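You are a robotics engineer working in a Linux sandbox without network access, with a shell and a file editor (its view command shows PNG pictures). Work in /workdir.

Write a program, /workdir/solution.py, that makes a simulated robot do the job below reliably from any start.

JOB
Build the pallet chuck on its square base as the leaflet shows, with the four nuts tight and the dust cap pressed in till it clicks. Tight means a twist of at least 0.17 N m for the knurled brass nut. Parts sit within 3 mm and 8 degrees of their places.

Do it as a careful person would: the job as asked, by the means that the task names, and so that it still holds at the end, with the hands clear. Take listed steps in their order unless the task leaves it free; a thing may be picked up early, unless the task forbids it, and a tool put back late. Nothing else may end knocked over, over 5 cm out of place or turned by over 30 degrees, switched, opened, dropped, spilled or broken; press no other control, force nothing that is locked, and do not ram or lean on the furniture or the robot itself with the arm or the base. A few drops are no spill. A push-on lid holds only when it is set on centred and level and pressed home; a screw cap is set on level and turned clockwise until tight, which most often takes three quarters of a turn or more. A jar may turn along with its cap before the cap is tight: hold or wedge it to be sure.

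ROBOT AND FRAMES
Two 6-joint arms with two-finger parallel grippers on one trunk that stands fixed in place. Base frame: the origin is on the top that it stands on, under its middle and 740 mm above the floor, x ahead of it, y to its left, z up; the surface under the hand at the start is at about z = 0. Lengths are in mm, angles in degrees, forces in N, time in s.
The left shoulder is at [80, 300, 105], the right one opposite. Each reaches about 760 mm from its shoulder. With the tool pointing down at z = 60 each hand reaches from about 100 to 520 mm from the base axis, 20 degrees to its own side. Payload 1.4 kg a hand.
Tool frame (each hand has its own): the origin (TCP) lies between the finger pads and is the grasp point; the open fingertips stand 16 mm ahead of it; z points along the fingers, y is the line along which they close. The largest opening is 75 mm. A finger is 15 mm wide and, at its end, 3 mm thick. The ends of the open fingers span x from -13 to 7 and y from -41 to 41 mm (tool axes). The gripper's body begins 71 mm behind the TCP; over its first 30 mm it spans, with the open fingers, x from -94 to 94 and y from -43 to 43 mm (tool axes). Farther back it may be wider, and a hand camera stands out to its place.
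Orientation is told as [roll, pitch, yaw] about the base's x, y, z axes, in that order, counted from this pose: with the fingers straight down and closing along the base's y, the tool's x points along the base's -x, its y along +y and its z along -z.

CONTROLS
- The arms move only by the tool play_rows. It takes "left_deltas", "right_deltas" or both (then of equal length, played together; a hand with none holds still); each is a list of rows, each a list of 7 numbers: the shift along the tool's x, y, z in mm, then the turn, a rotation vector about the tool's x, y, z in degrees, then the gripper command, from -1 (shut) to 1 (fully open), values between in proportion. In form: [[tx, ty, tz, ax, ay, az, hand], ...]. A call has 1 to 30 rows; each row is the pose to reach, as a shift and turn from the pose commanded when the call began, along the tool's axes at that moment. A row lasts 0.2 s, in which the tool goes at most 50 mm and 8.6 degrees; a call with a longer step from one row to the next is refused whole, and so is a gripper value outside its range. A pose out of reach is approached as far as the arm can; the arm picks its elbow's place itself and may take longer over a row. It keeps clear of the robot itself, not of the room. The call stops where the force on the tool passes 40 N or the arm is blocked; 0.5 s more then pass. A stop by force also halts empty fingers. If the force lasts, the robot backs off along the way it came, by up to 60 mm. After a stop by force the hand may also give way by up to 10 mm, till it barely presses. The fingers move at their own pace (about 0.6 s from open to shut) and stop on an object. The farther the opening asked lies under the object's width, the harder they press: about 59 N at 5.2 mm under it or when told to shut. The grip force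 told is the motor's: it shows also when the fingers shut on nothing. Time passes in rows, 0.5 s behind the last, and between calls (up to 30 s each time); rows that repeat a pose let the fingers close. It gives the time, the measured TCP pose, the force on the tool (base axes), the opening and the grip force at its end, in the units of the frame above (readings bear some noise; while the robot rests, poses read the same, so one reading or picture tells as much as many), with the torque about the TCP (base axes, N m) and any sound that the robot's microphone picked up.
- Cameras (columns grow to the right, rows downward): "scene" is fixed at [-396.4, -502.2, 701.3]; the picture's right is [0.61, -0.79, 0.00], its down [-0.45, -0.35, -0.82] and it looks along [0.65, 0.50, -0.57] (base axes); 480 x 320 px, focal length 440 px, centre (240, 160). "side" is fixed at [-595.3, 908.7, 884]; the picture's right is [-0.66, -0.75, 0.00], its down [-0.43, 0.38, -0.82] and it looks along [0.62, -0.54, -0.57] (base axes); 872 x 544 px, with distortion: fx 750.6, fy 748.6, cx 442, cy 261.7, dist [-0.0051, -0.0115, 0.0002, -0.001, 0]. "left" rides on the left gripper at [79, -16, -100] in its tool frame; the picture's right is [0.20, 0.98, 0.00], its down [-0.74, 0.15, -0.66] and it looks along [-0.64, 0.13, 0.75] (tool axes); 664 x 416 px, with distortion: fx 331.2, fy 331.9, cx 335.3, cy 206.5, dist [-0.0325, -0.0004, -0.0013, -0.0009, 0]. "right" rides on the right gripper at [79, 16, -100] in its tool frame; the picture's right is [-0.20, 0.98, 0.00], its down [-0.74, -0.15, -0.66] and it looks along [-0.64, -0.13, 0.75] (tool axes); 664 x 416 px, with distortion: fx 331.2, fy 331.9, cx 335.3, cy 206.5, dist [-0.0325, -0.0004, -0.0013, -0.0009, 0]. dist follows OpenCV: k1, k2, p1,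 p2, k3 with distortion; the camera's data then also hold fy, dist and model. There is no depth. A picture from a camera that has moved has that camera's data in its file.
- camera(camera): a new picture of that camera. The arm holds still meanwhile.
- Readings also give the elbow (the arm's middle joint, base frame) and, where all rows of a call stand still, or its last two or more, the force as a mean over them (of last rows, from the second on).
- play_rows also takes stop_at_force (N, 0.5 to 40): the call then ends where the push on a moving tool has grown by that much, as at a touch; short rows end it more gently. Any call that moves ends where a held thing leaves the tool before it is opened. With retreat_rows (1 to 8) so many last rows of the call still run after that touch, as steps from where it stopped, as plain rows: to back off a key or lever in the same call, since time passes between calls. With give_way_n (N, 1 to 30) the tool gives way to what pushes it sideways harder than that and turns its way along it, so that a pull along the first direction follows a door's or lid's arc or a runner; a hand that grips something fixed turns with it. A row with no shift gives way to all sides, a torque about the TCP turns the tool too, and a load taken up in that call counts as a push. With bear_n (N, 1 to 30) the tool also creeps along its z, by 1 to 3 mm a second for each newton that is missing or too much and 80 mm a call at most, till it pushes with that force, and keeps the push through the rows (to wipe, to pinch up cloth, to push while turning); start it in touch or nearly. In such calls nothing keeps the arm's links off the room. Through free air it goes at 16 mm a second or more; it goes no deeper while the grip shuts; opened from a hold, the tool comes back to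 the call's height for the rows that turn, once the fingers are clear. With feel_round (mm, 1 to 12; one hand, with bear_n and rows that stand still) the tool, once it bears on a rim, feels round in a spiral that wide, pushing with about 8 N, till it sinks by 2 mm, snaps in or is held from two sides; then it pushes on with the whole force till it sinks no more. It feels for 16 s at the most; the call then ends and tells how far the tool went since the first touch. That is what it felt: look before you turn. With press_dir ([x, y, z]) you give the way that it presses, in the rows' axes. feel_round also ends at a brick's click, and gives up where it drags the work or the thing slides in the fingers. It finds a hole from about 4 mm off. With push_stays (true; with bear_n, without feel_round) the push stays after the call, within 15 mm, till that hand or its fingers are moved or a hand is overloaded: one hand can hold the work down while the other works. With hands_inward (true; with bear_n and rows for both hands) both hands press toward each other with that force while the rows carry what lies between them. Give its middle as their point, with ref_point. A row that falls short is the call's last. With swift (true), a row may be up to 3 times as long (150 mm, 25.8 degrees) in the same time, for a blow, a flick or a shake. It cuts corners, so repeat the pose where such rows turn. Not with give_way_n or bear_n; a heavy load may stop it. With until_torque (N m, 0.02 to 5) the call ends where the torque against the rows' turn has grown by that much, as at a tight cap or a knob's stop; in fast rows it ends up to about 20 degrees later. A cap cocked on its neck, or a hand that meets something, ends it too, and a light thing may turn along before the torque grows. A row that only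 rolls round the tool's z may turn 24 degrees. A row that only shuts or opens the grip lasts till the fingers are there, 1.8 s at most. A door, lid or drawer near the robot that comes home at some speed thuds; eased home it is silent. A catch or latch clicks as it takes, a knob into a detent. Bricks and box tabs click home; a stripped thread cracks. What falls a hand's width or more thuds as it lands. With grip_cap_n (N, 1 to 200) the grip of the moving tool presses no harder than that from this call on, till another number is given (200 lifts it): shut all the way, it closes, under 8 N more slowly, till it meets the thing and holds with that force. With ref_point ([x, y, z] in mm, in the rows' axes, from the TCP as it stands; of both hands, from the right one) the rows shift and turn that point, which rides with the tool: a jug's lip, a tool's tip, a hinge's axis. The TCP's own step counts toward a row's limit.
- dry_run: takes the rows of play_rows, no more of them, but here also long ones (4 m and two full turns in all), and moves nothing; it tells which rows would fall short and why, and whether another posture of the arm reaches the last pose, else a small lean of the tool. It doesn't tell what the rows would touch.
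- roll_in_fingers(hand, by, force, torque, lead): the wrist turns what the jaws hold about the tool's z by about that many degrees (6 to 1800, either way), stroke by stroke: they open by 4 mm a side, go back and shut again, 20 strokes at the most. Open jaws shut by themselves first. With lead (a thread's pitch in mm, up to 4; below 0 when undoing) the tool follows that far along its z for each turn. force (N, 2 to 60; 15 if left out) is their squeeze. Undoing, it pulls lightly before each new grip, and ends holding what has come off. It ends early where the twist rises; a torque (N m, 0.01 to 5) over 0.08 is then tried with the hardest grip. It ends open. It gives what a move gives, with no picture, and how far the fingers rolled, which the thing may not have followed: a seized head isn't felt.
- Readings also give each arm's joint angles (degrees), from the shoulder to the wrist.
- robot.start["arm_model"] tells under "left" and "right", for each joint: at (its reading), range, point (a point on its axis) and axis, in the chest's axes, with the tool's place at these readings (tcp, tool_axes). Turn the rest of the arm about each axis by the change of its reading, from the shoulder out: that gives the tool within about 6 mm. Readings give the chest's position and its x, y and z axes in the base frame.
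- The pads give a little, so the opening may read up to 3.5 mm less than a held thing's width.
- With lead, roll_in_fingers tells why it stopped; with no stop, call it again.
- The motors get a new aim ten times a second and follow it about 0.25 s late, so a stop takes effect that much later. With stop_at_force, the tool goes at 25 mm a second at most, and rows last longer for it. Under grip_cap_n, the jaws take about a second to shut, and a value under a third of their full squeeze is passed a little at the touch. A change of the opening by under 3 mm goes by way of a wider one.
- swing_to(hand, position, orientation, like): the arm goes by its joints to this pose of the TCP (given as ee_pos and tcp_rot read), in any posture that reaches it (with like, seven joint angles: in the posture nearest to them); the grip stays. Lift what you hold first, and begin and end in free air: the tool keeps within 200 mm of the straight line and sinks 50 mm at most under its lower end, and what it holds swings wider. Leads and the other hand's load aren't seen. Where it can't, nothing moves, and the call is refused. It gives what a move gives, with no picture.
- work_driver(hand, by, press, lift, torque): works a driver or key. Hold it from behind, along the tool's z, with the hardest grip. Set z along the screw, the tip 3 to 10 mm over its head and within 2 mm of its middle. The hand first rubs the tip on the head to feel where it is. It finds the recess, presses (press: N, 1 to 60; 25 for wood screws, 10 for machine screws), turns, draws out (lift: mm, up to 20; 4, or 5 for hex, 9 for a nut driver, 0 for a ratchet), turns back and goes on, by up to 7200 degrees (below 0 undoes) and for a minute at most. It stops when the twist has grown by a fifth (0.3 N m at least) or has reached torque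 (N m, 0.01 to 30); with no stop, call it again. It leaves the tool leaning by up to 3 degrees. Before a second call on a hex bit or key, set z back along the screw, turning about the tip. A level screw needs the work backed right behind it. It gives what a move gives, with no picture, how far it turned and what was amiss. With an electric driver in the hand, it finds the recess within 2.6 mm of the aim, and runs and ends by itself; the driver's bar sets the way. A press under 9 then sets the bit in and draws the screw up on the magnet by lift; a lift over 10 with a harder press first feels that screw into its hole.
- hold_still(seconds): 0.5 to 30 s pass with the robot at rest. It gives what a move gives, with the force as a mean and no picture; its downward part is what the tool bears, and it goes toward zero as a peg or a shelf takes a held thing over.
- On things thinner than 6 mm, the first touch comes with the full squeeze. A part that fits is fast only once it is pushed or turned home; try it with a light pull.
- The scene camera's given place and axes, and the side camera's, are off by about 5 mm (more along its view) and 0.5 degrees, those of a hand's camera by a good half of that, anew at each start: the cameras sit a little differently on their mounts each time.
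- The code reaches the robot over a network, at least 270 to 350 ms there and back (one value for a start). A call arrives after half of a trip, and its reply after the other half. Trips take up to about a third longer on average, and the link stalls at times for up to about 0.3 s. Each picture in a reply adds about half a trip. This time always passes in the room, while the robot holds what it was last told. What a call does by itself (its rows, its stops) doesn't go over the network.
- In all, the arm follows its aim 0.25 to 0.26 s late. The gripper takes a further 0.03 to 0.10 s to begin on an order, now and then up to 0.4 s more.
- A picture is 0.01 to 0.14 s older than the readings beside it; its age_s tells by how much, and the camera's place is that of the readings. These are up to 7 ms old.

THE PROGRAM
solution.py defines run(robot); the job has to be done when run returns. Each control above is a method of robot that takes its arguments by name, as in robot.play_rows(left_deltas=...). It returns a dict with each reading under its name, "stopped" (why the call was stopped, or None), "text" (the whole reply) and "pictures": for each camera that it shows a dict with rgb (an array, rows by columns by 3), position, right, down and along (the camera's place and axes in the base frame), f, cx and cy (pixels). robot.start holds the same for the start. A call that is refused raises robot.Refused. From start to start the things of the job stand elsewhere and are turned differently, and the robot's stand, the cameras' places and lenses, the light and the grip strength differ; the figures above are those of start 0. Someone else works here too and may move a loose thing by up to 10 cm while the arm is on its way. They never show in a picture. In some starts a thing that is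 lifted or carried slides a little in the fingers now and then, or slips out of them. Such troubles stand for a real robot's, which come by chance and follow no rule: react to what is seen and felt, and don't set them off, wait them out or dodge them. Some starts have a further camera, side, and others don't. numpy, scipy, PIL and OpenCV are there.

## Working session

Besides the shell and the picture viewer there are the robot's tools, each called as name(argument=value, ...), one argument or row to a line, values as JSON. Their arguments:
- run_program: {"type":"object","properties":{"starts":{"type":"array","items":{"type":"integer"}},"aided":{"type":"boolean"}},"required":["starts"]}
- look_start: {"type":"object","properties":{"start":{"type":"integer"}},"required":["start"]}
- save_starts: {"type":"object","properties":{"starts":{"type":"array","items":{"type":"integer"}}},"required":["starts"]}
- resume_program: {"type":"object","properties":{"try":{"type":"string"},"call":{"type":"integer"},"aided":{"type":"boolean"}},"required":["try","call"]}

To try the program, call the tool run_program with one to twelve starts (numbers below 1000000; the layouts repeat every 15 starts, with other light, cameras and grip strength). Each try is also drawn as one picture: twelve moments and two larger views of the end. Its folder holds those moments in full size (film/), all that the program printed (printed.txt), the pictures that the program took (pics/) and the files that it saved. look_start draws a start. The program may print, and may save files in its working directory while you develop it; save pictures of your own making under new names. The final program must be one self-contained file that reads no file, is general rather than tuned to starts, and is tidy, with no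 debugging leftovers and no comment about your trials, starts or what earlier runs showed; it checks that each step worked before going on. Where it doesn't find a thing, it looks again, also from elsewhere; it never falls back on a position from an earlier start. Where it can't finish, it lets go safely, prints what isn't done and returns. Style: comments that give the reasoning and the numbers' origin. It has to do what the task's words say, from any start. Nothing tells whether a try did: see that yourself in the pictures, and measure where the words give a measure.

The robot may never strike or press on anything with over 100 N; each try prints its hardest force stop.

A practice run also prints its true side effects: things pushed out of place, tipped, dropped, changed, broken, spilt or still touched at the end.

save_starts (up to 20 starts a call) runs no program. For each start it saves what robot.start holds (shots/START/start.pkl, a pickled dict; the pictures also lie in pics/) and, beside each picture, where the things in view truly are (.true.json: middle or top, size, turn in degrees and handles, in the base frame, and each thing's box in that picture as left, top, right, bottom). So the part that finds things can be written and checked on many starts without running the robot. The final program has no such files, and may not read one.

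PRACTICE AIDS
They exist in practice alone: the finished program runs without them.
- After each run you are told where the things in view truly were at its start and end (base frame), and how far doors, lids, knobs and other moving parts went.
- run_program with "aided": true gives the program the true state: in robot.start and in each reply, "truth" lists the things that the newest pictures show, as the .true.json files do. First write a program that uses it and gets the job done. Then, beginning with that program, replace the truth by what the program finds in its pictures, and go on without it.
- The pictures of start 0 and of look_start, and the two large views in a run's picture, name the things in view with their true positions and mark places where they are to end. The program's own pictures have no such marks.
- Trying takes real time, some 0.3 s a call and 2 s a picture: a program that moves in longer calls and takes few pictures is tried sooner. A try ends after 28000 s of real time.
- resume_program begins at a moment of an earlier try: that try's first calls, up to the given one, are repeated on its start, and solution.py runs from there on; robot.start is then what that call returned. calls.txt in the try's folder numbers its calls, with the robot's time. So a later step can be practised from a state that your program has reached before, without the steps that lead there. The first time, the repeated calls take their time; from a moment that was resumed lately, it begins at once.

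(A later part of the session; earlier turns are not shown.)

```bash
cd /workdir; python3 - <<'E'
import json,glob,pickle
for s in range(20):
    t=json.load(open(f'shots/{s}/pics/000_scene.true.json'))['things']
    d=pickle.load(open(f'shots/{s}/start.pkl','rb'));p=d['pictures']
    print(s, d['left_ee_pos'],d['right_ee_pos'],d['arm_model']['left']['point'][:1],d['arm_model']['right']['point'][:1], p['left']['f'],p['right']['f'],p['left']['dist'],p['scene']['position'],p['side']['position'])
    by={}
    for o in t: by.setdefault(o['name'].split()[-1],[]).append((int(o['centre'][0]),int(o['centre'][1]))+((int(o['yaw']),o['foot_top_z']) if o['name'].split()[-1] in('base','cover') else ()))
    print('   ',by)
E
```

```text
0 [397.3, 296.9, 113.4] [397.7, -296.9, 120.6] [[60.0, 300.0, -40.9]] [[60.0, -300.0, -40.9]] 331.2 331.2 [-0.0325 -0.0004 -0.0013 -0.0009  0.    ] [-396.4 -502.2  701.3] [-595.3  908.7  884. ]
    {'base': [(332, 98, -91, [0.0, 81.0])], 'spring': [(188, 47), (77, 147), (117, 111), (359, 386), (470, 451), (455, 87)], 'seal': [(181, 436)], 'barrel': [(433, 233)], 'piston': [(468, 378)], 'cage': [(402, 556)], 'cover': [(422, -79, -96, [0.0, 25.0])], 'block': [(144, 4), (229, -130), (181, -208), (305, -119)]}
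1 [397.6, 297.4, 108.9] [398.2, -296.6, 118.0] [[60.0, 300.0, -40.9]] [[60.0, -300.0, -40.9]] 331.2 331.2 [-0.0325 -0.0004 -0.0013 -0.0009  0.    ] [-135.8 -599.2  836.8] [-102.5  578.1  836.7]
    {'base': [(343, 50, -90, [0.0, 81.0])], 'spring': [(397, 155), (333, -79), (191, 302), (205, 61), (191, 101), (354, 425)], 'seal': [(248, 397)], 'barrel': [(395, 254)], 'piston': [(558, 360)], 'cage': [(444, 418)], 'cover': [(427, -117, -91, [0.0, 25.0])], 'block': [(241, -229), (167, -292), (154, -164), (171, 1)]}
2 [395.1, 297.3, 114.4] [397.3, -297.1, 121.3] [[60.0, 300.0, -40.9]] [[60.0, -300.0, -40.9]] 331.2 331.2 [-0.0325 -0.0004 -0.0013 -0.0009  0.    ] [-297.7 -394.4  769.2] [ 383.2  152.8 1454.8]
    {'base': [(309, 73, -87, [0.0, 81.0])], 'spring': [(334, 530), (253, 403), (254, -170), (203, 347), (207, 78), (247, -58)], 'seal': [(348, 402)], 'barrel': [(412, 259)], 'piston': [(476, 403)], 'cage': [(179, 256)], 'cover': [(423, -118, 88, [0.0, 25.0])], 'block': [(450, -19), (315, -30), (304, -99), (308, -344)]}
3 [397.7, 297.4, 102.1] [397.7, -297.2, 120.5] [[60.0, 300.0, -40.9]] [[60.0, -300.0, -40.9]] 331.2 331.2 [-0.0325 -0.0004 -0.0013 -0.0009  0.    ] [-219.4  430.5  894.5] [463.1 438.8 966.9]
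    {'base': [(274, -49, 89, [0.0, 81.0])], 'spring': [(158, 39), (330, 90), (433, 35), (291, 42), (381, -14), (417, -54)], 'seal': [(238, 280)], 'barrel': [(486, 321)], 'piston': [(446, 109)], 'cage': [(384, 290)], 'cover': [(443, -175, 90, [0.0, 25.0])], 'block': [(265, -245), (278, -330), (340, -496), (470, -425)]}
4 [397.0, 297.2, 114.5] [397.3, -297.4, 121.9] [[60.0, 300.0, -40.9]] [[60.0, -300.0, -40.9]] 331.2 331.2 [-0.0325 -0.0004 -0.0013 -0.0009  0.    ] [ -41.9 -423.3  980. ] [ 434.6 -751.9 1248.4]
    {'base': [(347, 25, -91, [0.0, 81.0])], 'spring': [(189, 153), (204, 29), (457, 304), (231, 118), (318, 319), (456, 127)], 'seal': [(224, 389)], 'barrel': [(424, 211)], 'piston': [(239, 512)], 'cage': [(400, 502)], 'cover': [(408, -132, -89, [0.0, 25.0])], 'block': [(621, -305), (476, -327), (218, -251), (294, -154)]}
5 [396.1, 297.0, 113.4] [398.5, -296.9, 120.5] [[60.0, 300.0, -40.9]] [[60.0, -300.0, -40.9]] 331.2 331.2 [-0.0325 -0.0004 -0.0013 -0.0009  0.    ] [-133.  -546.8  732.1] [ 488.2 -864.3 1034. ]
    {'base': [(318, 128, 3, [0.0, 81.0])], 'spring': [(259, 414), (417, 130), (138, 224), (367, 348), (189, 333), (486, 405)], 'seal': [(378, 487)], 'barrel': [(386, 271)], 'piston': [(580, 430)], 'cage': [(162, 424)], 'cover': [(373, -44, -172, [0.0, 25.0])], 'block': [(218, -122), (539, -141), (219, 151), (274, -221)]}
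6 [396.6, 297.1, 113.3] [397.3, -296.9, 120.6] [[60.0, 300.0, -40.9]] [[60.0, -300.0, -40.9]] 331.2 331.2 [-0.0325 -0.0004 -0.0013 -0.0009  0.    ] [-219.3  589.1  933.3] [ -62.  -490.5  933.2]
    {'base': [(262, 91, 10, [0.0, 81.0])], 'spring': [(295, 544), (388, 140), (485, 127), (455, 7), (347, 290), (214, 299)], 'seal': [(199, 434)], 'barrel': [(438, 309)], 'piston': [(507, 522)], 'cage': [(396, 510)], 'cover': [(325, -87, -102, [0.0, 25.0])], 'block': [(220, -147), (424, -75), (131, -229), (160, -176)]}
7 [397.6, 296.7, 103.0] [397.7, -296.7, 119.5] [[60.0, 300.0, -40.9]] [[60.0, -300.0, -40.9]] 331.2 331.2 [-0.0325 -0.0004 -0.0013 -0.0009  0.    ] [475.3 431.7 903.5] [ -72.1 -163.  1102.2]
    {'base': [(412, -245, 13, [0.0, 81.0])], 'spring': [(397, 69), (457, 83), (516, -22), (414, -120), (290, -263), (270, 83)], 'seal': [(170, 79)], 'barrel': [(416, -39)], 'piston': [(161, -198)], 'cage': [(41, -105)], 'cover': [(416, -421, -91, [0.0, 25.0])], 'block': [(294, -623), (226, -454), (275, -415), (293, -479)]}
8 [398.4, 296.9, 113.6] [397.6, -296.7, 119.9] [[60.0, 300.0, -40.9]] [[60.0, -300.0, -40.9]] 331.2 331.2 [-0.0325 -0.0004 -0.0013 -0.0009  0.    ] [-162.1 -726.6 1110.7] [-288.1  659.   618.7]
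    {'base': [(380, 65, 89, [0.0, 81.0])], 'spring': [(259, 21), (99, 155), (184, 285), (495, 58), (211, 13)], 'seal': [(265, 407)], 'barrel': [(408, 224)], 'piston': [(422, 352)], 'cage': [(370, 436)], 'cover': [(437, -91, -92, [0.0, 25.0])], 'block': [(347, -371), (244, -231), (524, -228), (115, -178)], 'nut': [(183, 147)]}
9 [399.0, 297.2, 114.6] [396.5, -297.4, 122.1] [[60.0, 300.0, -40.9]] [[60.0, -300.0, -40.9]] 331.2 331.2 [-0.0325 -0.0004 -0.0013 -0.0009  0.    ] [-252.6  373.6  919.7] [ 427.6 -957.4  696.4]
    {'base': [(335, -156, -89, [0.0, 81.0])], 'spring': [(193, -39), (187, 65), (210, -230), (137, -94), (173, 0), (205, 263)], 'seal': [(288, 163)], 'barrel': [(399, 6)], 'piston': [(458, 177)], 'cage': [(66, 101)], 'cover': [(427, -317, -92, [0.0, 25.0])], 'block': [(91, -571), (289, -435), (295, -288), (171, -464)]}
10 [398.1, 296.6, 112.9] [398.0, -297.0, 119.8] [[60.0, 300.0, -40.9]] [[60.0, -300.0, -40.9]] 331.2 331.2 [-0.0325 -0.0004 -0.0013 -0.0009  0.    ] [  85.9 -159.8 1039.5] [-304.5 -704.9  955.9]
    {'base': [(372, 151, -94, [0.0, 81.0])], 'spring': [(173, 356), (302, -28), (488, 163), (342, 266), (481, 239)], 'seal': [(297, 509)], 'barrel': [(179, 148)], 'piston': [(443, 317)], 'cage': [(521, 480)], 'cover': [(421, -19, -178, [0.0, 25.0])], 'block': [(215, -107), (478, -184), (241, -199), (196, -256)], 'nut': [(196, -67)]}
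11 [394.4, 297.5, 105.4] [397.7, -297.2, 120.9] [[60.0, 300.0, -40.9]] [[60.0, -300.0, -40.9]] 331.2 331.2 [-0.0325 -0.0004 -0.0013 -0.0009  0.    ] [    6.8 -1018.8   655.1] [-124.3  370.6  916.7]
    {'base': [(372, -168, 179, [0.0, 81.0])], 'spring': [(472, -62), (407, -37), (347, 141), (132, -54), (256, -135), (56, 64)], 'seal': [(266, 215)], 'barrel': [(176, -180)], 'piston': [(424, 26)], 'cage': [(514, 175)], 'cover': [(441, -334, -88, [0.0, 25.0])], 'block': [(473, -604), (146, -275), (159, -377), (518, -506)]}
12 [393.9, 296.7, 114.2] [397.9, -297.1, 120.1] [[60.0, 300.0, -40.9]] [[60.0, -300.0, -40.9]] 331.2 331.2 [-0.0325 -0.0004 -0.0013 -0.0009  0.    ] [-195.9 -613.2 1267.9] [-623.2  885.9  993.4]
    {'base': [(204, 113, -88, [0.0, 81.0])], 'spring': [(390, 454), (102, 49), (311, 53), (122, 372), (264, 584)], 'seal': [(217, 454)], 'barrel': [(348, 259)], 'piston': [(343, 390)], 'cage': [(332, 140)], 'cover': [(319, -84, -91, [0.0, 25.0])], 'block': [(239, -352), (218, -25), (208, -273), (398, -310)], 'nut': [(97, 137)]}
13 [397.3, 296.9, 113.3] [398.1, -297.1, 120.2] [[60.0, 300.0, -40.9]] [[60.0, -300.0, -40.9]] 331.2 331.2 [-0.0325 -0.0004 -0.0013 -0.0009  0.    ] [ -39.  -426.1  952.6] [ 403.2 -763.8 1232.5]
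    {'base': [(327, 11, -85, [0.0, 81.0])], 'spring': [(282, -173), (173, 60), (510, 387), (175, 139), (495, 104)], 'seal': [(234, 309)], 'barrel': [(401, 162)], 'piston': [(253, 440)], 'cage': [(510, 269)], 'cover': [(403, -165, -54, [0.0, 25.0])], 'block': [(610, -361), (473, -30), (435, -428), (568, -242)], 'nut': [(284, -346)]}
14 [399.5, 296.4, 131.2] [398.9, -297.7, 127.7] [[60.0, 300.0, -40.9]] [[60.0, -300.0, -40.9]] 331.2 331.2 [-0.0325 -0.0004 -0.0013 -0.0009  0.    ] [-263.  -628.7  819.1] [-87.2 636.  855.5]
    {'base': [(341, -56, -88, [0.0, 81.0])], 'spring': [(169, 126), (484, -59), (150, 47), (182, -118), (157, -67), (211, -19)], 'seal': [(216, 297)], 'barrel': [(410, 103)], 'piston': [(431, 297)], 'cage': [(448, 399)], 'cover': [(387, -230, -102, [0.0, 25.0])], 'block': [(559, -460), (133, -345), (234, -364), (378, -486)]}
15 [397.0, 297.1, 113.7] [397.6, -296.9, 121.0] [[60.0, 300.0, -40.9]] [[60.0, -300.0, -40.9]] 331.2 331.2 [-0.0325 -0.0004 -0.0013 -0.0009  0.    ] [ -91.7 -455.8  957.2] [-183.3  576.4  957.2]
    {'base': [(332, 98, -91, [0.0, 81.0])], 'spring': [(188, 47), (77, 147), (117, 111), (359, 386), (470, 451), (455, 87)], 'seal': [(181, 436)], 'barrel': [(433, 233)], 'piston': [(468, 378)], 'cage': [(402, 556)], 'cover': [(422, -79, -96, [0.0, 25.0])], 'block': [(144, 4), (229, -130), (181, -208), (305, -119)]}
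16 [397.4, 297.3, 108.7] [398.6, -296.6, 118.1] [[60.0, 300.0, -40.9]] [[60.0, -300.0, -40.9]] 331.2 331.2 [-0.0325 -0.0004 -0.0013 -0.0009  0.    ] [ -69.4 -567.5  899.5] [-234.2  695.8 1159.3]
    {'base': [(343, 50, -90, [0.0, 81.0])], 'spring': [(397, 155), (333, -79), (191, 302), (205, 61), (191, 101), (354, 425)], 'seal': [(248, 397)], 'barrel': [(395, 254)], 'piston': [(558, 360)], 'cage': [(444, 418)], 'cover': [(427, -117, -91, [0.0, 25.0])], 'block': [(241, -229), (167, -292), (154, -164), (171, 1)]}
17 [395.3, 297.3, 114.3] [397.3, -297.0, 121.3] [[60.0, 300.0, -40.9]] [[60.0, -300.0, -40.9]] 331.2 331.2 [-0.0325 -0.0004 -0.0013 -0.0009  0.    ] [-135.9 -331.6  923.8] [191.7 859.  706. ]
    {'base': [(309, 73, -87, [0.0, 81.0])], 'spring': [(334, 530), (253, 403), (254, -170), (203, 347), (207, 78), (247, -58)], 'seal': [(348, 402)], 'barrel': [(412, 259)], 'piston': [(476, 403)], 'cage': [(179, 256)], 'cover': [(423, -118, 88, [0.0, 25.0])], 'block': [(450, -19), (315, -30), (304, -99), (308, -344)]}
18 [397.7, 297.3, 102.0] [397.7, -297.1, 120.7] [[60.0, 300.0, -40.9]] [[60.0, -300.0, -40.9]] 331.2 331.2 [-0.0325 -0.0004 -0.0013 -0.0009  0.    ] [-220.6  424.   898.3] [ -294.7 -1076.9   861.4]
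    {'base': [(274, -49, 89, [0.0, 81.0])], 'spring': [(158, 39), (330, 90), (433, 35), (291, 42), (381, -14), (417, -54)], 'seal': [(238, 280)], 'barrel': [(486, 321)], 'piston': [(446, 109)], 'cage': [(384, 290)], 'cover': [(443, -175, 90, [0.0, 25.0])], 'block': [(265, -245), (278, -330), (340, -496), (470, -425)]}
19 [396.6, 297.2, 114.9] [397.7, -297.3, 122.1] [[60.0, 300.0, -40.9]] [[60.0, -300.0, -40.9]] 331.2 331.2 [-0.0325 -0.0004 -0.0013 -0.0009  0.    ] [ -21.8  100.8 1120. ] [ 571.4  -96.2 1491.9]
    {'base': [(347, 25, -91, [0.0, 81.0])], 'spring': [(189, 153), (204, 29), (457, 304), (231, 118), (318, 319), (456, 127)], 'seal': [(224, 389)], 'barrel': [(424, 211)], 'piston': [(239, 512)], 'cage': [(400, 502)], 'cover': [(408, -132, -89, [0.0, 25.0])], 'block': [(621, -305), (476, -327), (218, -251), (294, -154)]}
```

View /workdir/runs/002_start3/pics/000_side.png

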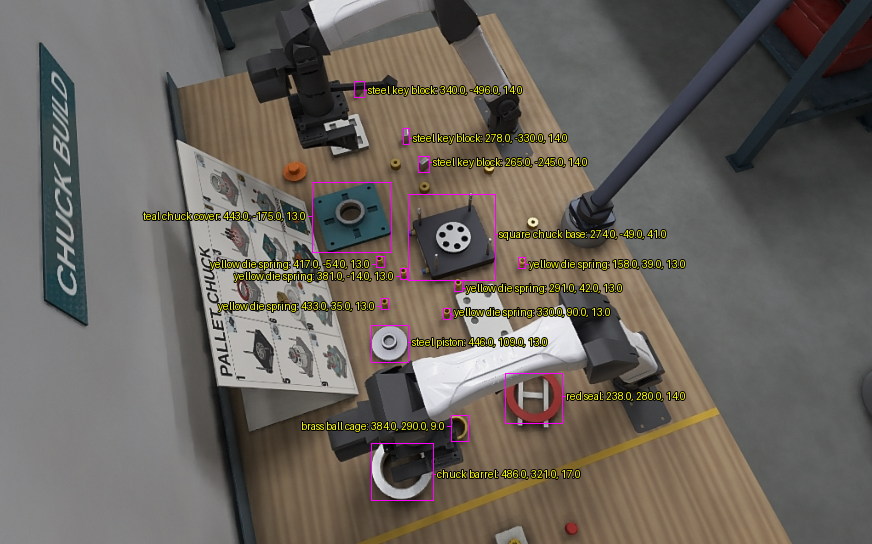

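```bash
cd /workdir; python3 - <<'E'
import cv2,numpy as np
ims=[cv2.imread(f'shots/{s}/pics/000_side.png') for s in [1,2,8,10,12,13]]
cv2.imwrite('tmp/m.png',np.vstack([np.hstack(ims[i*2:i*2+2]) for i in range(3)]))
E
```

```text
(no output)
```

View /workdir/tmp/m.png

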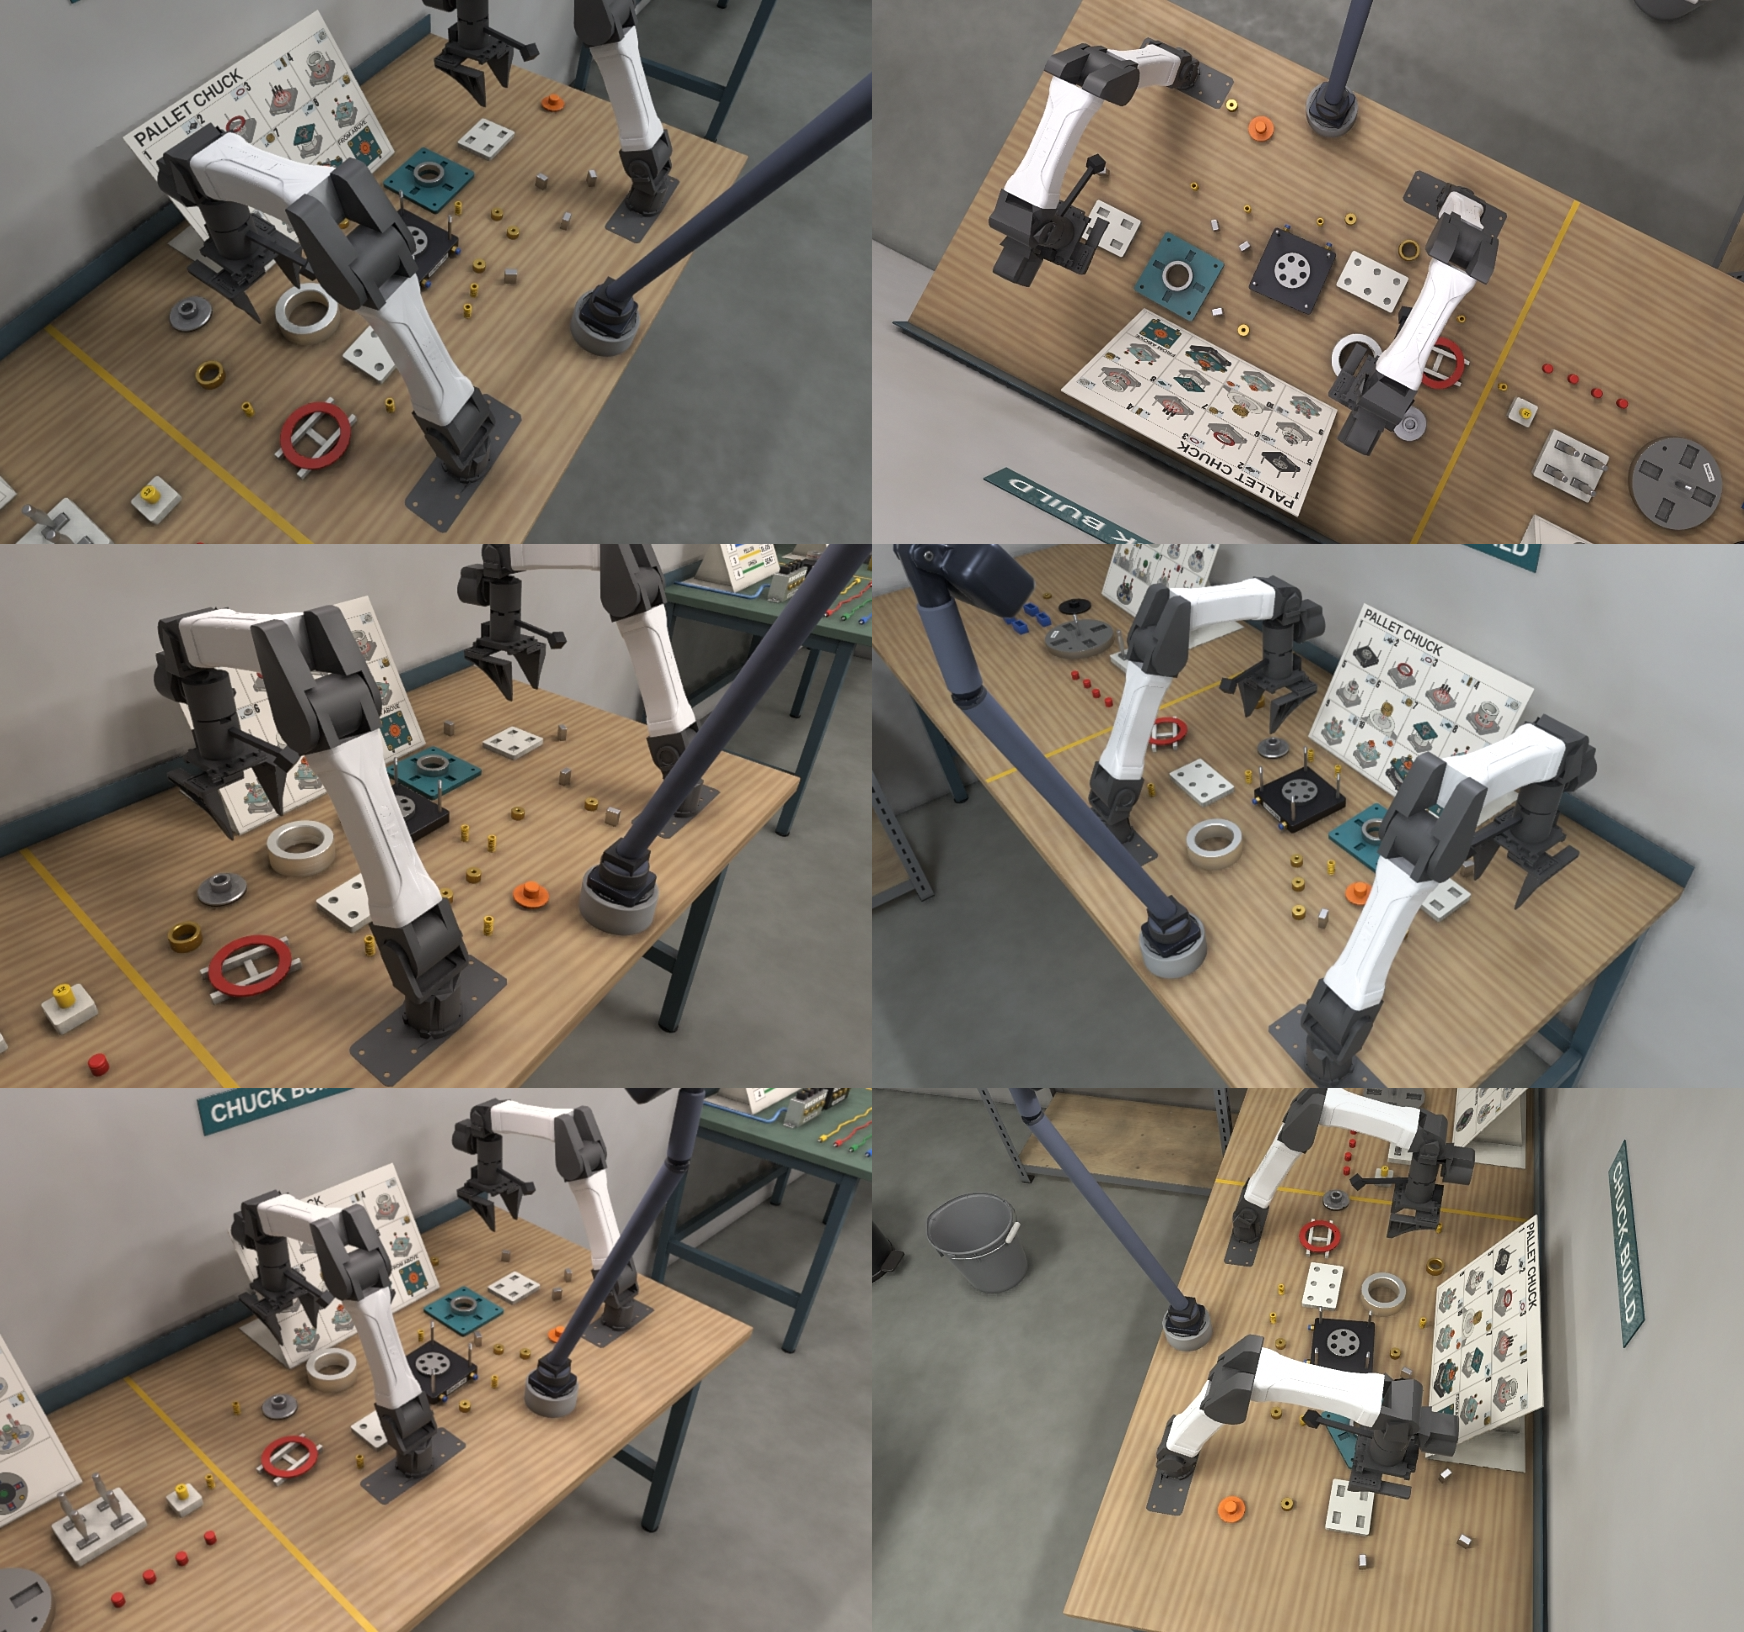

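```bash
cd /workdir; mkdir -p dev; cat > dev/kin.py <<'E'
import numpy as np
from scipy.spatial.transform import Rotation as Rot
R0 = np.diag([-1., 1., -1.])
def rv(v): return Rot.from_rotvec(np.radians(v)).as_matrix()
def rlog(R): return np.degrees(Rot.from_matrix(R).as_rotvec())
def rpy2R(a): return Rot.from_euler('xyz', a, degrees=True).as_matrix() @ R0
def R2rpy(R): return Rot.from_matrix(R @ R0).as_euler('xyz', degrees=True)
class Kin:
    def __init__(s, m, chest):
        s.idx=[0,1,3,4,5,6]
        s.q0=np.array(m['at'])[s.idx]; s.lim=np.array(m['range'])[s.idx]
        s.P=np.array(m['point'])[s.idx]+chest; s.A=np.array(m['axis'])[s.idx]
        s.A/=np.linalg.norm(s.A,axis=1)[:,None]
        s.p=np.array(m['tcp'])+chest; s.R=Rot.from_matrix(np.array(m['tool_axes']).T).as_matrix()
    def fk(s,q,full=False):
        R=np.eye(3); t=np.zeros(3); Ps=[];As=[]
        for i in range(6):
            Ps.append(R@s.P[i]+t); As.append(R@s.A[i])
            Ri=rv(s.A[i]*(q[i]-s.q0[i]))
            t=R@(s.P[i]-Ri@s.P[i])+t; R=R@Ri
        if full: return R@s.p+t,R@s.R,np.array(Ps),np.array(As)
        return R@s.p+t,R@s.R
    def ik(s,p,R,q=None):
        q=np.array(s.q0 if q is None else q,float)
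        for it in range(60):
            pp,RR,P,A=s.fk(q,True)
            e=np.r_[p-pp,np.radians(rlog(R@RR.T))*200]
            if np.abs(e).max()<0.05: break
            J=np.vstack([np.cross(A,pp-P).T,A.T*200])
            dq=np.degrees(np.linalg.solve(J.T@J+25*np.eye(6),J.T@e))
            dq*=min(1,25/np.abs(dq).max())
            q=np.clip(q+dq,s.lim[:,0],s.lim[:,1])
        return q,np.abs(e).max()
E
python3 - <<'E'
import sys; sys.path.insert(0,'dev')
from kin import *
import pickle
d=pickle.load(open('shots/0/start.pkl','rb'))
K=Kin(d['arm_model']['left'],np.array([0,0,105.]))
for z in (10,40,80,110,140,180,220):
  row=[]
  for r in (60,100,150,200,250,300,350,400,450,500,550,600,650,700):
    best=None
    for t in sorted(range(-40,91,2),key=abs):
        q,e=K.ik(np.array([60+r,300,z]),rpy2R([0,-t,0]))
        if e<.1: best=t;break
    row.append(best)
  print(z,row)
p=d['pictures']['scene']
def ray(p,u,v): return p['along']+p['right']*(u-p['cx'])/p['f']+p['down']*(v-p['cy'])/p['f']
for uv in [(212,122),(330,163)]:
    r=ray(p,*uv); print(p['position']-r*p['position'][2]/r[2])
ps=d['pictures']['side']
def tri(a,ua,b,ub):
    ra,rb=ray(a,*ua),ray(b,*ub); t=np.linalg.lstsq(np.c_[ra,-rb],b['position']-a['position'],rcond=None)[0]; return a['position']+ra*t[0],b['position']+rb*t[1]
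print(tri(p,(239,26),ps,(243,130)))
print(tri(p,(366,55),ps,(411,81)))
E
```

```text
10 [0, 0, 0, 0, 0, 0, 0, 0, 0, 8, 20, 30, 42, 56]
40 [0, 0, 0, 0, 0, 0, 0, 0, 0, 10, 22, 32, 44, 56]
80 [0, 0, 0, 0, 0, 0, 0, 0, 4, 14, 26, 36, 48, 60]
110 [0, 0, 0, 0, 0, 0, 0, 0, 8, 18, 28, 40, 50, 62]
140 [14, 0, 0, 0, 0, 0, 0, 6, 12, 22, 32, 42, 52, 64]
180 [34, 16, 4, 2, 2, 4, 8, 12, 18, 28, 38, 46, 58, 70]
220 [44, 30, 18, 12, 12, 12, 14, 20, 26, 34, 42, 52, 62, 74]
[512.37227167 307.22082943   0.        ]
[539.0077914 -97.236971    0.       ]
(array([664.35938421, 315.57945607, 265.89146511]), array([665.22534133, 315.46037229, 267.77748206]))
(array([663.04628269, -99.39828457, 273.04010382]), array([658.67847653, -98.62331549, 262.96375263]))
```

```bash
cd /workdir; cat > dev/ex.py <<'E'
import sys, pickle, numpy as np
sys.path.insert(0,'/workdir/dev')
from kin import *
class Arm:
    def __init__(s, robot, name):
        s.r=robot; s.n=name; s.last=robot.start; s.g=1.0
        s.cp,s.cR=s.pose()
    def pose(s): return np.array(s.last[s.n+'_ee_pos']), rpy2R(s.last[s.n+'_tcp_rot'])
    def swing(s,p,rpy):
        s.last=s.r.swing_to(hand=s.n,position=list(map(float,p)),orientation=list(map(float,rpy)))
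        s.cp,s.cR=np.array(p,float),rpy2R(rpy); return s.last
    def go(s,p,R,g=None,step=40,**kw):
        if g is not None: s.g=g
        d=s.cR.T@(np.array(p)-s.cp); a=rlog(s.cR.T@R)
        n=int(max(1,np.ceil(np.linalg.norm(d)/step),np.ceil(np.linalg.norm(a)/8)))
        rows=[[*map(float,d*k/n),*map(float,a*k/n),s.g] for k in range(1,n+1)]
        s.last=s.r.play_rows(**{s.n+'_deltas':rows},**kw)
        s.cp,s.cR=np.array(p,float),R
        return s.last
E
cat > dev/e1.py <<'E'
def run(robot):
    L=Arm(robot,'left')
    print([a for a in dir(robot) if not a.startswith('_')])
    r=L.swing([350,300,200],[0,-38,0]); print(r['text'], r.keys(), r['pictures'].keys())
    n=np.array([-.88,0,.47]); up=np.array([.47,0,.88]); o=np.array([520,0,0.])
    first=True
    for h,ys in ((225,(255,155,55,-45)),(135,(-45,55,155,255)),(60,(255,155,55,-45))):
        for y in ys:
            R=rpy2R([0,-40,0])
            c=o+up*h+n*180+[0,y-20,0]
            p=c-R@np.array([79,-16,-100.])
            p[2]=max(p[2],110)
            r=L.go(p,R)
            print(p.round(1),r['left_ee_pos'],r['left_tcp_rot'],r['stopped'],r['pictures'].keys())
            if first: print(r['text'])
            r=robot.camera(camera='left')
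            if first: print(r['text'],r.keys())
            first=False
E
cat dev/kin.py <(grep -v "^from kin\|sys.path" dev/ex.py) dev/e1.py > solution.py
```

```text
(no output)
```

run_program(
  starts=[0],
  aided=true,
)

```text
start 0: the program ran to its end; ended at 24 s after 25 calls; force stops 0; side effects: none; picture: runs/003_start0/film.png
truly, at the start (base frame, mm): square chuck base middle [332.0, 98.0, 41.0], turned -91.0 degrees; yellow die spring middle [188.0, 47.0, 13.0], turned -55.0 degrees; yellow die spring middle [77.0, 147.0, 13.0], turned -102.0 degrees; yellow die spring middle [117.0, 111.0, 13.0], turned -55.0 degrees; yellow die spring middle [359.0, 386.0, 13.0], turned -73.0 degrees; yellow die spring middle [470.0, 451.0, 13.0], turned -109.0 degrees; yellow die spring middle [455.0, 87.0, 13.0], turned -1.0 degrees; red seal middle [181.0, 436.0, 14.0], turned -92.0 degrees; chuck barrel middle [433.0, 233.0, 17.0], turned -95.0 degrees; steel piston middle [468.0, 378.0, 13.0], turned -98.0 degrees; brass ball cage middle [402.0, 556.0, 9.0], turned -68.0 degrees; teal chuck cover middle [422.0, -79.0, 13.0], turned -96.0 degrees; steel key block middle [144.0, 4.0, 14.0], turned 21.0 degrees; steel key block middle [229.0, -130.0, 14.0], turned -128.0 degrees; steel key block middle [181.0, -208.0, 14.0], turned 63.0 degrees; steel key block middle [305.0, -119.0, 14.0], turned 90.0 degrees
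truly, at the end (base frame, mm): square chuck base middle [332.0, 98.0, 41.0], turned -91.0 degrees; yellow die spring middle [188.0, 47.0, 13.0], turned -55.0 degrees; yellow die spring middle [77.0, 147.0, 13.0], turned -102.0 degrees; yellow die spring middle [117.0, 111.0, 13.0], turned -55.0 degrees; yellow die spring middle [359.0, 386.0, 13.0], turned -73.0 degrees; yellow die spring middle [470.0, 451.0, 13.0], turned -109.0 degrees; red seal middle [181.0, 436.0, 14.0], turned -92.0 degrees; chuck barrel middle [433.0, 233.0, 17.0], turned -95.0 degrees; steel piston middle [468.0, 378.0, 13.0], turned -98.0 degrees; brass ball cage middle [402.0, 556.0, 9.0], turned -68.0 degrees; teal chuck cover middle [422.0, -79.0, 13.0], turned -96.0 degrees; steel key block middle [144.0, 4.0, 14.0], turned 21.0 degrees; steel key block middle [229.0, -130.0, 14.0], turned -128.0 degrees; steel key block middle [181.0, -208.0, 14.0], turned 63.0 degrees; steel key block middle [305.0, -119.0, 14.0], turned 90.0 degrees; knurled brass nut middle [230.0, 65.0, 7.0], turned 89.0 degrees
s: [0.4, 26.3, 0.0, 73.4, 81.9, 89.8, 0.4]
right_elbow: [195.8, -301.1, 344.1]
chest position: [-0.1, -0.1, 105.0]
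chest axes: [[1.0, 0.0001, 0.0], [-0.0001, 1.0, 0.0], [0.0, 0.0, 1.0]] dict_keys(['stopped', 'text', 'time', 'left_ee_pos', 'left_tcp_rot', 'left_wrist_force', 'left_moment', 'left_gripper_width', 'left_grasp_force', 'left_joint angles', 'left_elbow', 'right_ee_pos', 'right_tcp_rot', 'right_wrist_force', 'right_moment', 'right_gripper_width', 'right_grasp_force', 'right_joint angles', 'right_elbow', 'chest position', 'chest axes', 'truth', 'pictures']) dict_keys([])
[592.1 251.  256.8] [569.7, 254.7, 252.1] [-0.1, -40.3, -0.2] None dict_keys([])
time: 3.8
left_ee_pos: [569.7, 254.7, 252.1]
left_tcp_rot: [-0.1, -40.3, -0.2]
left_wrist_force: [0.6, 0.7, -0.3]
left_moment: [0.02, 0.02, -0.03]
left_gripper_width: 74.9
left_grasp_force: 0.1
left_joint angles: [5.9, 42.9, 0.0, 19.8, 77.1, 93.5, 4.3]
left_elbow: [259.7, 281.0, 298.1]
left hand out of reach, approached as far as the arm can: row 7 (row 7: the arm can't take that pose from this posture; short by 25.0 mm and 0.0 degrees)
right_ee_pos: [397.7, -296.7, 120.6]
right_tcp_rot: [0.2, 1.6, 0.0]
right_wrist_force: [-0.1, -0.2, 0.3]
right_moment: [0.01, -0.03, -0.03]
right_gripper_width: 75.1
right_grasp_force: 0.0
right_joint angles: [0.4, 26.3, 0.0, 73.4, 81.9, 89.8, 0.4]
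right_elbow: [195.8, -301.1, 344.1]
left joints allow a turn about the tool's z of: [120.0, -110.0]
chest position: [-0.1, -0.1, 105.0]
chest axes: [[1.0, 0.0, 0.0], [0.0, 1.0, 0.0], [0.0, 0.0, 1.0]]
taken dict_keys(['stopped', 'text', 'taken', 'truth', 'pictures'])
[592.1 151.  256.8] [568.1, 232.0, 251.2] [-0.1, -40.3, -0.4] None dict_keys([])
[592.1  51.  256.8] [566.2, 222.5, 246.7] [0.0, -39.6, -0.4] None dict_keys([])
[592.1 -49.  256.8] [565.4, 199.1, 250.1] [-0.4, -40.9, 0.2] None dict_keys([])
[549.8 -49.  177.6] [524.7, 200.1, 166.2] [-0.1, -40.2, 0.1] None dict_keys([])
[549.8  51.  177.6] [523.2, 301.0, 165.3] [-0.1, -40.0, 0.4] None dict_keys([])
[549.8 151.  177.6] [522.6, 402.1, 166.7] [0.0, -40.5, 0.3] None dict_keys([])
[549.8 251.  177.6] [522.7, 501.1, 167.3] [0.0, -40.4, 0.3] None dict_keys([])
[514.6 251.  111.6] [490.6, 501.1, 97.8] [-0.1, -40.1, 0.2] None dict_keys([])
[514.6 151.  111.6] [489.6, 401.0, 98.0] [-0.2, -40.0, 0.2] None dict_keys([])
[514.6  51.  111.6] [487.3, 299.6, 99.1] [-0.1, -40.0, 0.0] None dict_keys([])
[514.6 -49.  111.6] [486.9, 200.2, 101.4] [-0.2, -40.4, 0.1] None dict_keys([])
```

```bash
cd /workdir; ls runs/003_start0 runs/003_start0/pics runs/003_start0/film; head -5 runs/003_start0/printed.txt; head -5 runs/003_start0/calls.txt; python3 - <<'E'
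import cv2,numpy as np,glob
fs=sorted(glob.glob('runs/003_start0/pics/*left.png'))
ims=[cv2.imread(f)[::-1,::-1] for f in fs]
ims=[ims[i] for i in (1,4,5,12)]
cv2.imwrite('tmp/m.png',cv2.resize(np.vstack([np.hstack(ims[i*2:i*2+2]) for i in range(2)]),None,fx=1.4,fy=1.4,interpolation=cv2.INTER_CUBIC))
E
```

```text
runs/003_start0:
calls.txt
film
film.png
pics
printed.txt
solution.py

runs/003_start0/film:
00_0s.png
01_0s.png
02_5s.png
03_5s.png
04_10s.png
05_10s.png
06_16s.png
07_16s.png
08_22s.png
09_22s.png
10_24s.png
11_24s.png

runs/003_start0/pics:
000_left.json
000_left.png
000_right.json
000_right.png
000_scene.json
000_scene.png
000_side.json
000_side.png
003_left.json
003_left.png
006_left.json
006_left.png
008_left.json
008_left.png
010_left.json
010_left.png
013_left.json
013_left.png
015_left.json
015_left.png
017_left.json
017_left.png
020_left.json
020_left.png
022_left.json
022_left.png
024_left.json
024_left.png
027_left.json
027_left.png
029_left.json
029_left.png
['Refused', 'start']
time: 1.4
left_ee_pos: [350.6, 299.6, 200.2]
left_tcp_rot: [0.1, -37.8, 0.0]
left_wrist_force: [1.1, -0.7, -0.2]
1 1.4 s swing_to
2 3.8 s play_rows
3 4.1 s camera
4 5.3 s play_rows
5 5.6 s camera
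```

View /workdir/tmp/m.png

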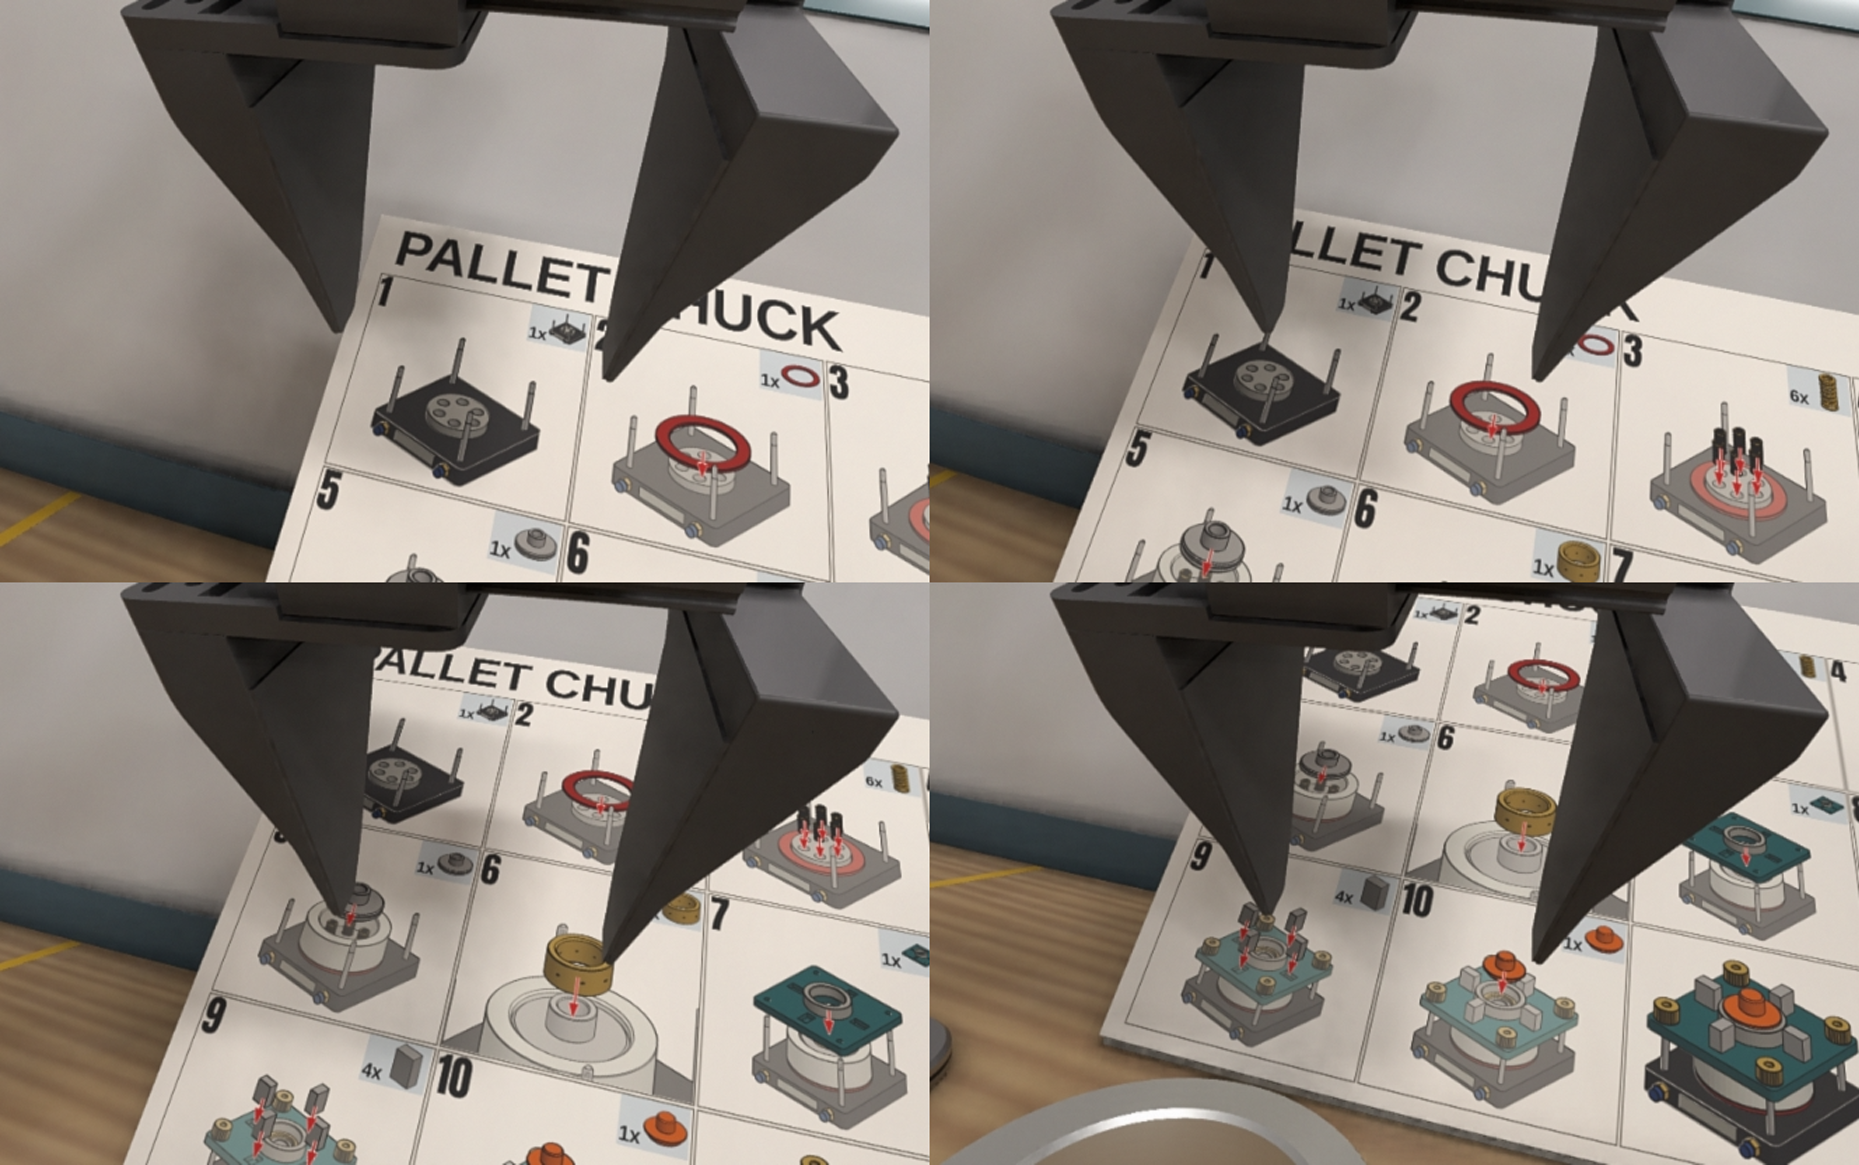

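```bash
cd /workdir; cat > dev/e1.py <<'E'
def run(robot):
    K={h:Kin(robot.start['arm_model'][h],np.array([0,0,105.])) for h in ('left','right')}
    A={h:Arm(robot,h) for h in K}
    log=[]
    def shot(h,p,rpy,tag):
        q,e=K[h].ik(np.array(p,float),rpy2R(rpy))
        if e>.2: print('no reach',tag,p,rpy); return
        try: r=A[h].swing(p,rpy)
        except robot.Refused as ex: print('refused',tag,ex); return
        c=robot.camera(camera=h)
        print(len(log),tag,np.round(p,1),np.round(rpy,1),r[h+'_ee_pos'],r[h+'_tcp_rot'],r['stopped'])
        log.append(dict(tag=tag,h=h,r=r,c=c))
    def view(h,xy,z,dyaw,tag,pitch=0,back=25):
        sh=np.array([60,300 if h=='left' else -300]); d=np.array(xy)-sh
        az=np.degrees(np.arctan2(d[1],d[0])); yaw=az+dyaw
        u=np.array([np.cos(np.radians(yaw)),np.sin(np.radians(yaw))])
        shot(h,[*(np.array(xy)+u*back),z],[0,pitch,yaw],tag)
    shot('right',[420,-130,160],[0,-40,15],'leaf')
    shot('right',[520,-70,190],[0,-45,15],'leaf')
    shot('right',[540,-70,250],[0,-48,15],'leaf')
    shot('right',[490,-60,130],[0,-45,15],'leaf')
    for dy in (0,-70,70): view('right',(422,-79),85,dy,'cover',back=10)
    view('right',(305,-119),70,0,'key');view('right',(229,-130),60,0,'key');view('right',(229,-130),60,60,'key')
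    view('right',(250,-400),70,0,'cap');view('right',(250,-400),60,70,'cap')
    view('right',(190,-60),55,0,'nut')
    shot('right',[300,-300,150],[0,0,0],'park')
    view('left',(433,233),90,0,'barrel');view('left',(468,378),70,0,'piston');view('left',(402,556),60,0,'cage',back=10)
    view('left',(359,386),60,0,'spring');view('left',(181,436),70,0,'seal');view('left',(181,436),70,-80,'seal')
    shot('left',[300,200,150],[0,0,0],'park')
    for dy in (0,-70,70): view('left',(332,98),125,dy,'base',back=10)
    pickle.dump(log,open('log.pkl','wb'))
E
cat dev/kin.py <(grep -v "^from kin\|sys.path" dev/ex.py) dev/e1.py > solution.py
```

```text
(no output)
```

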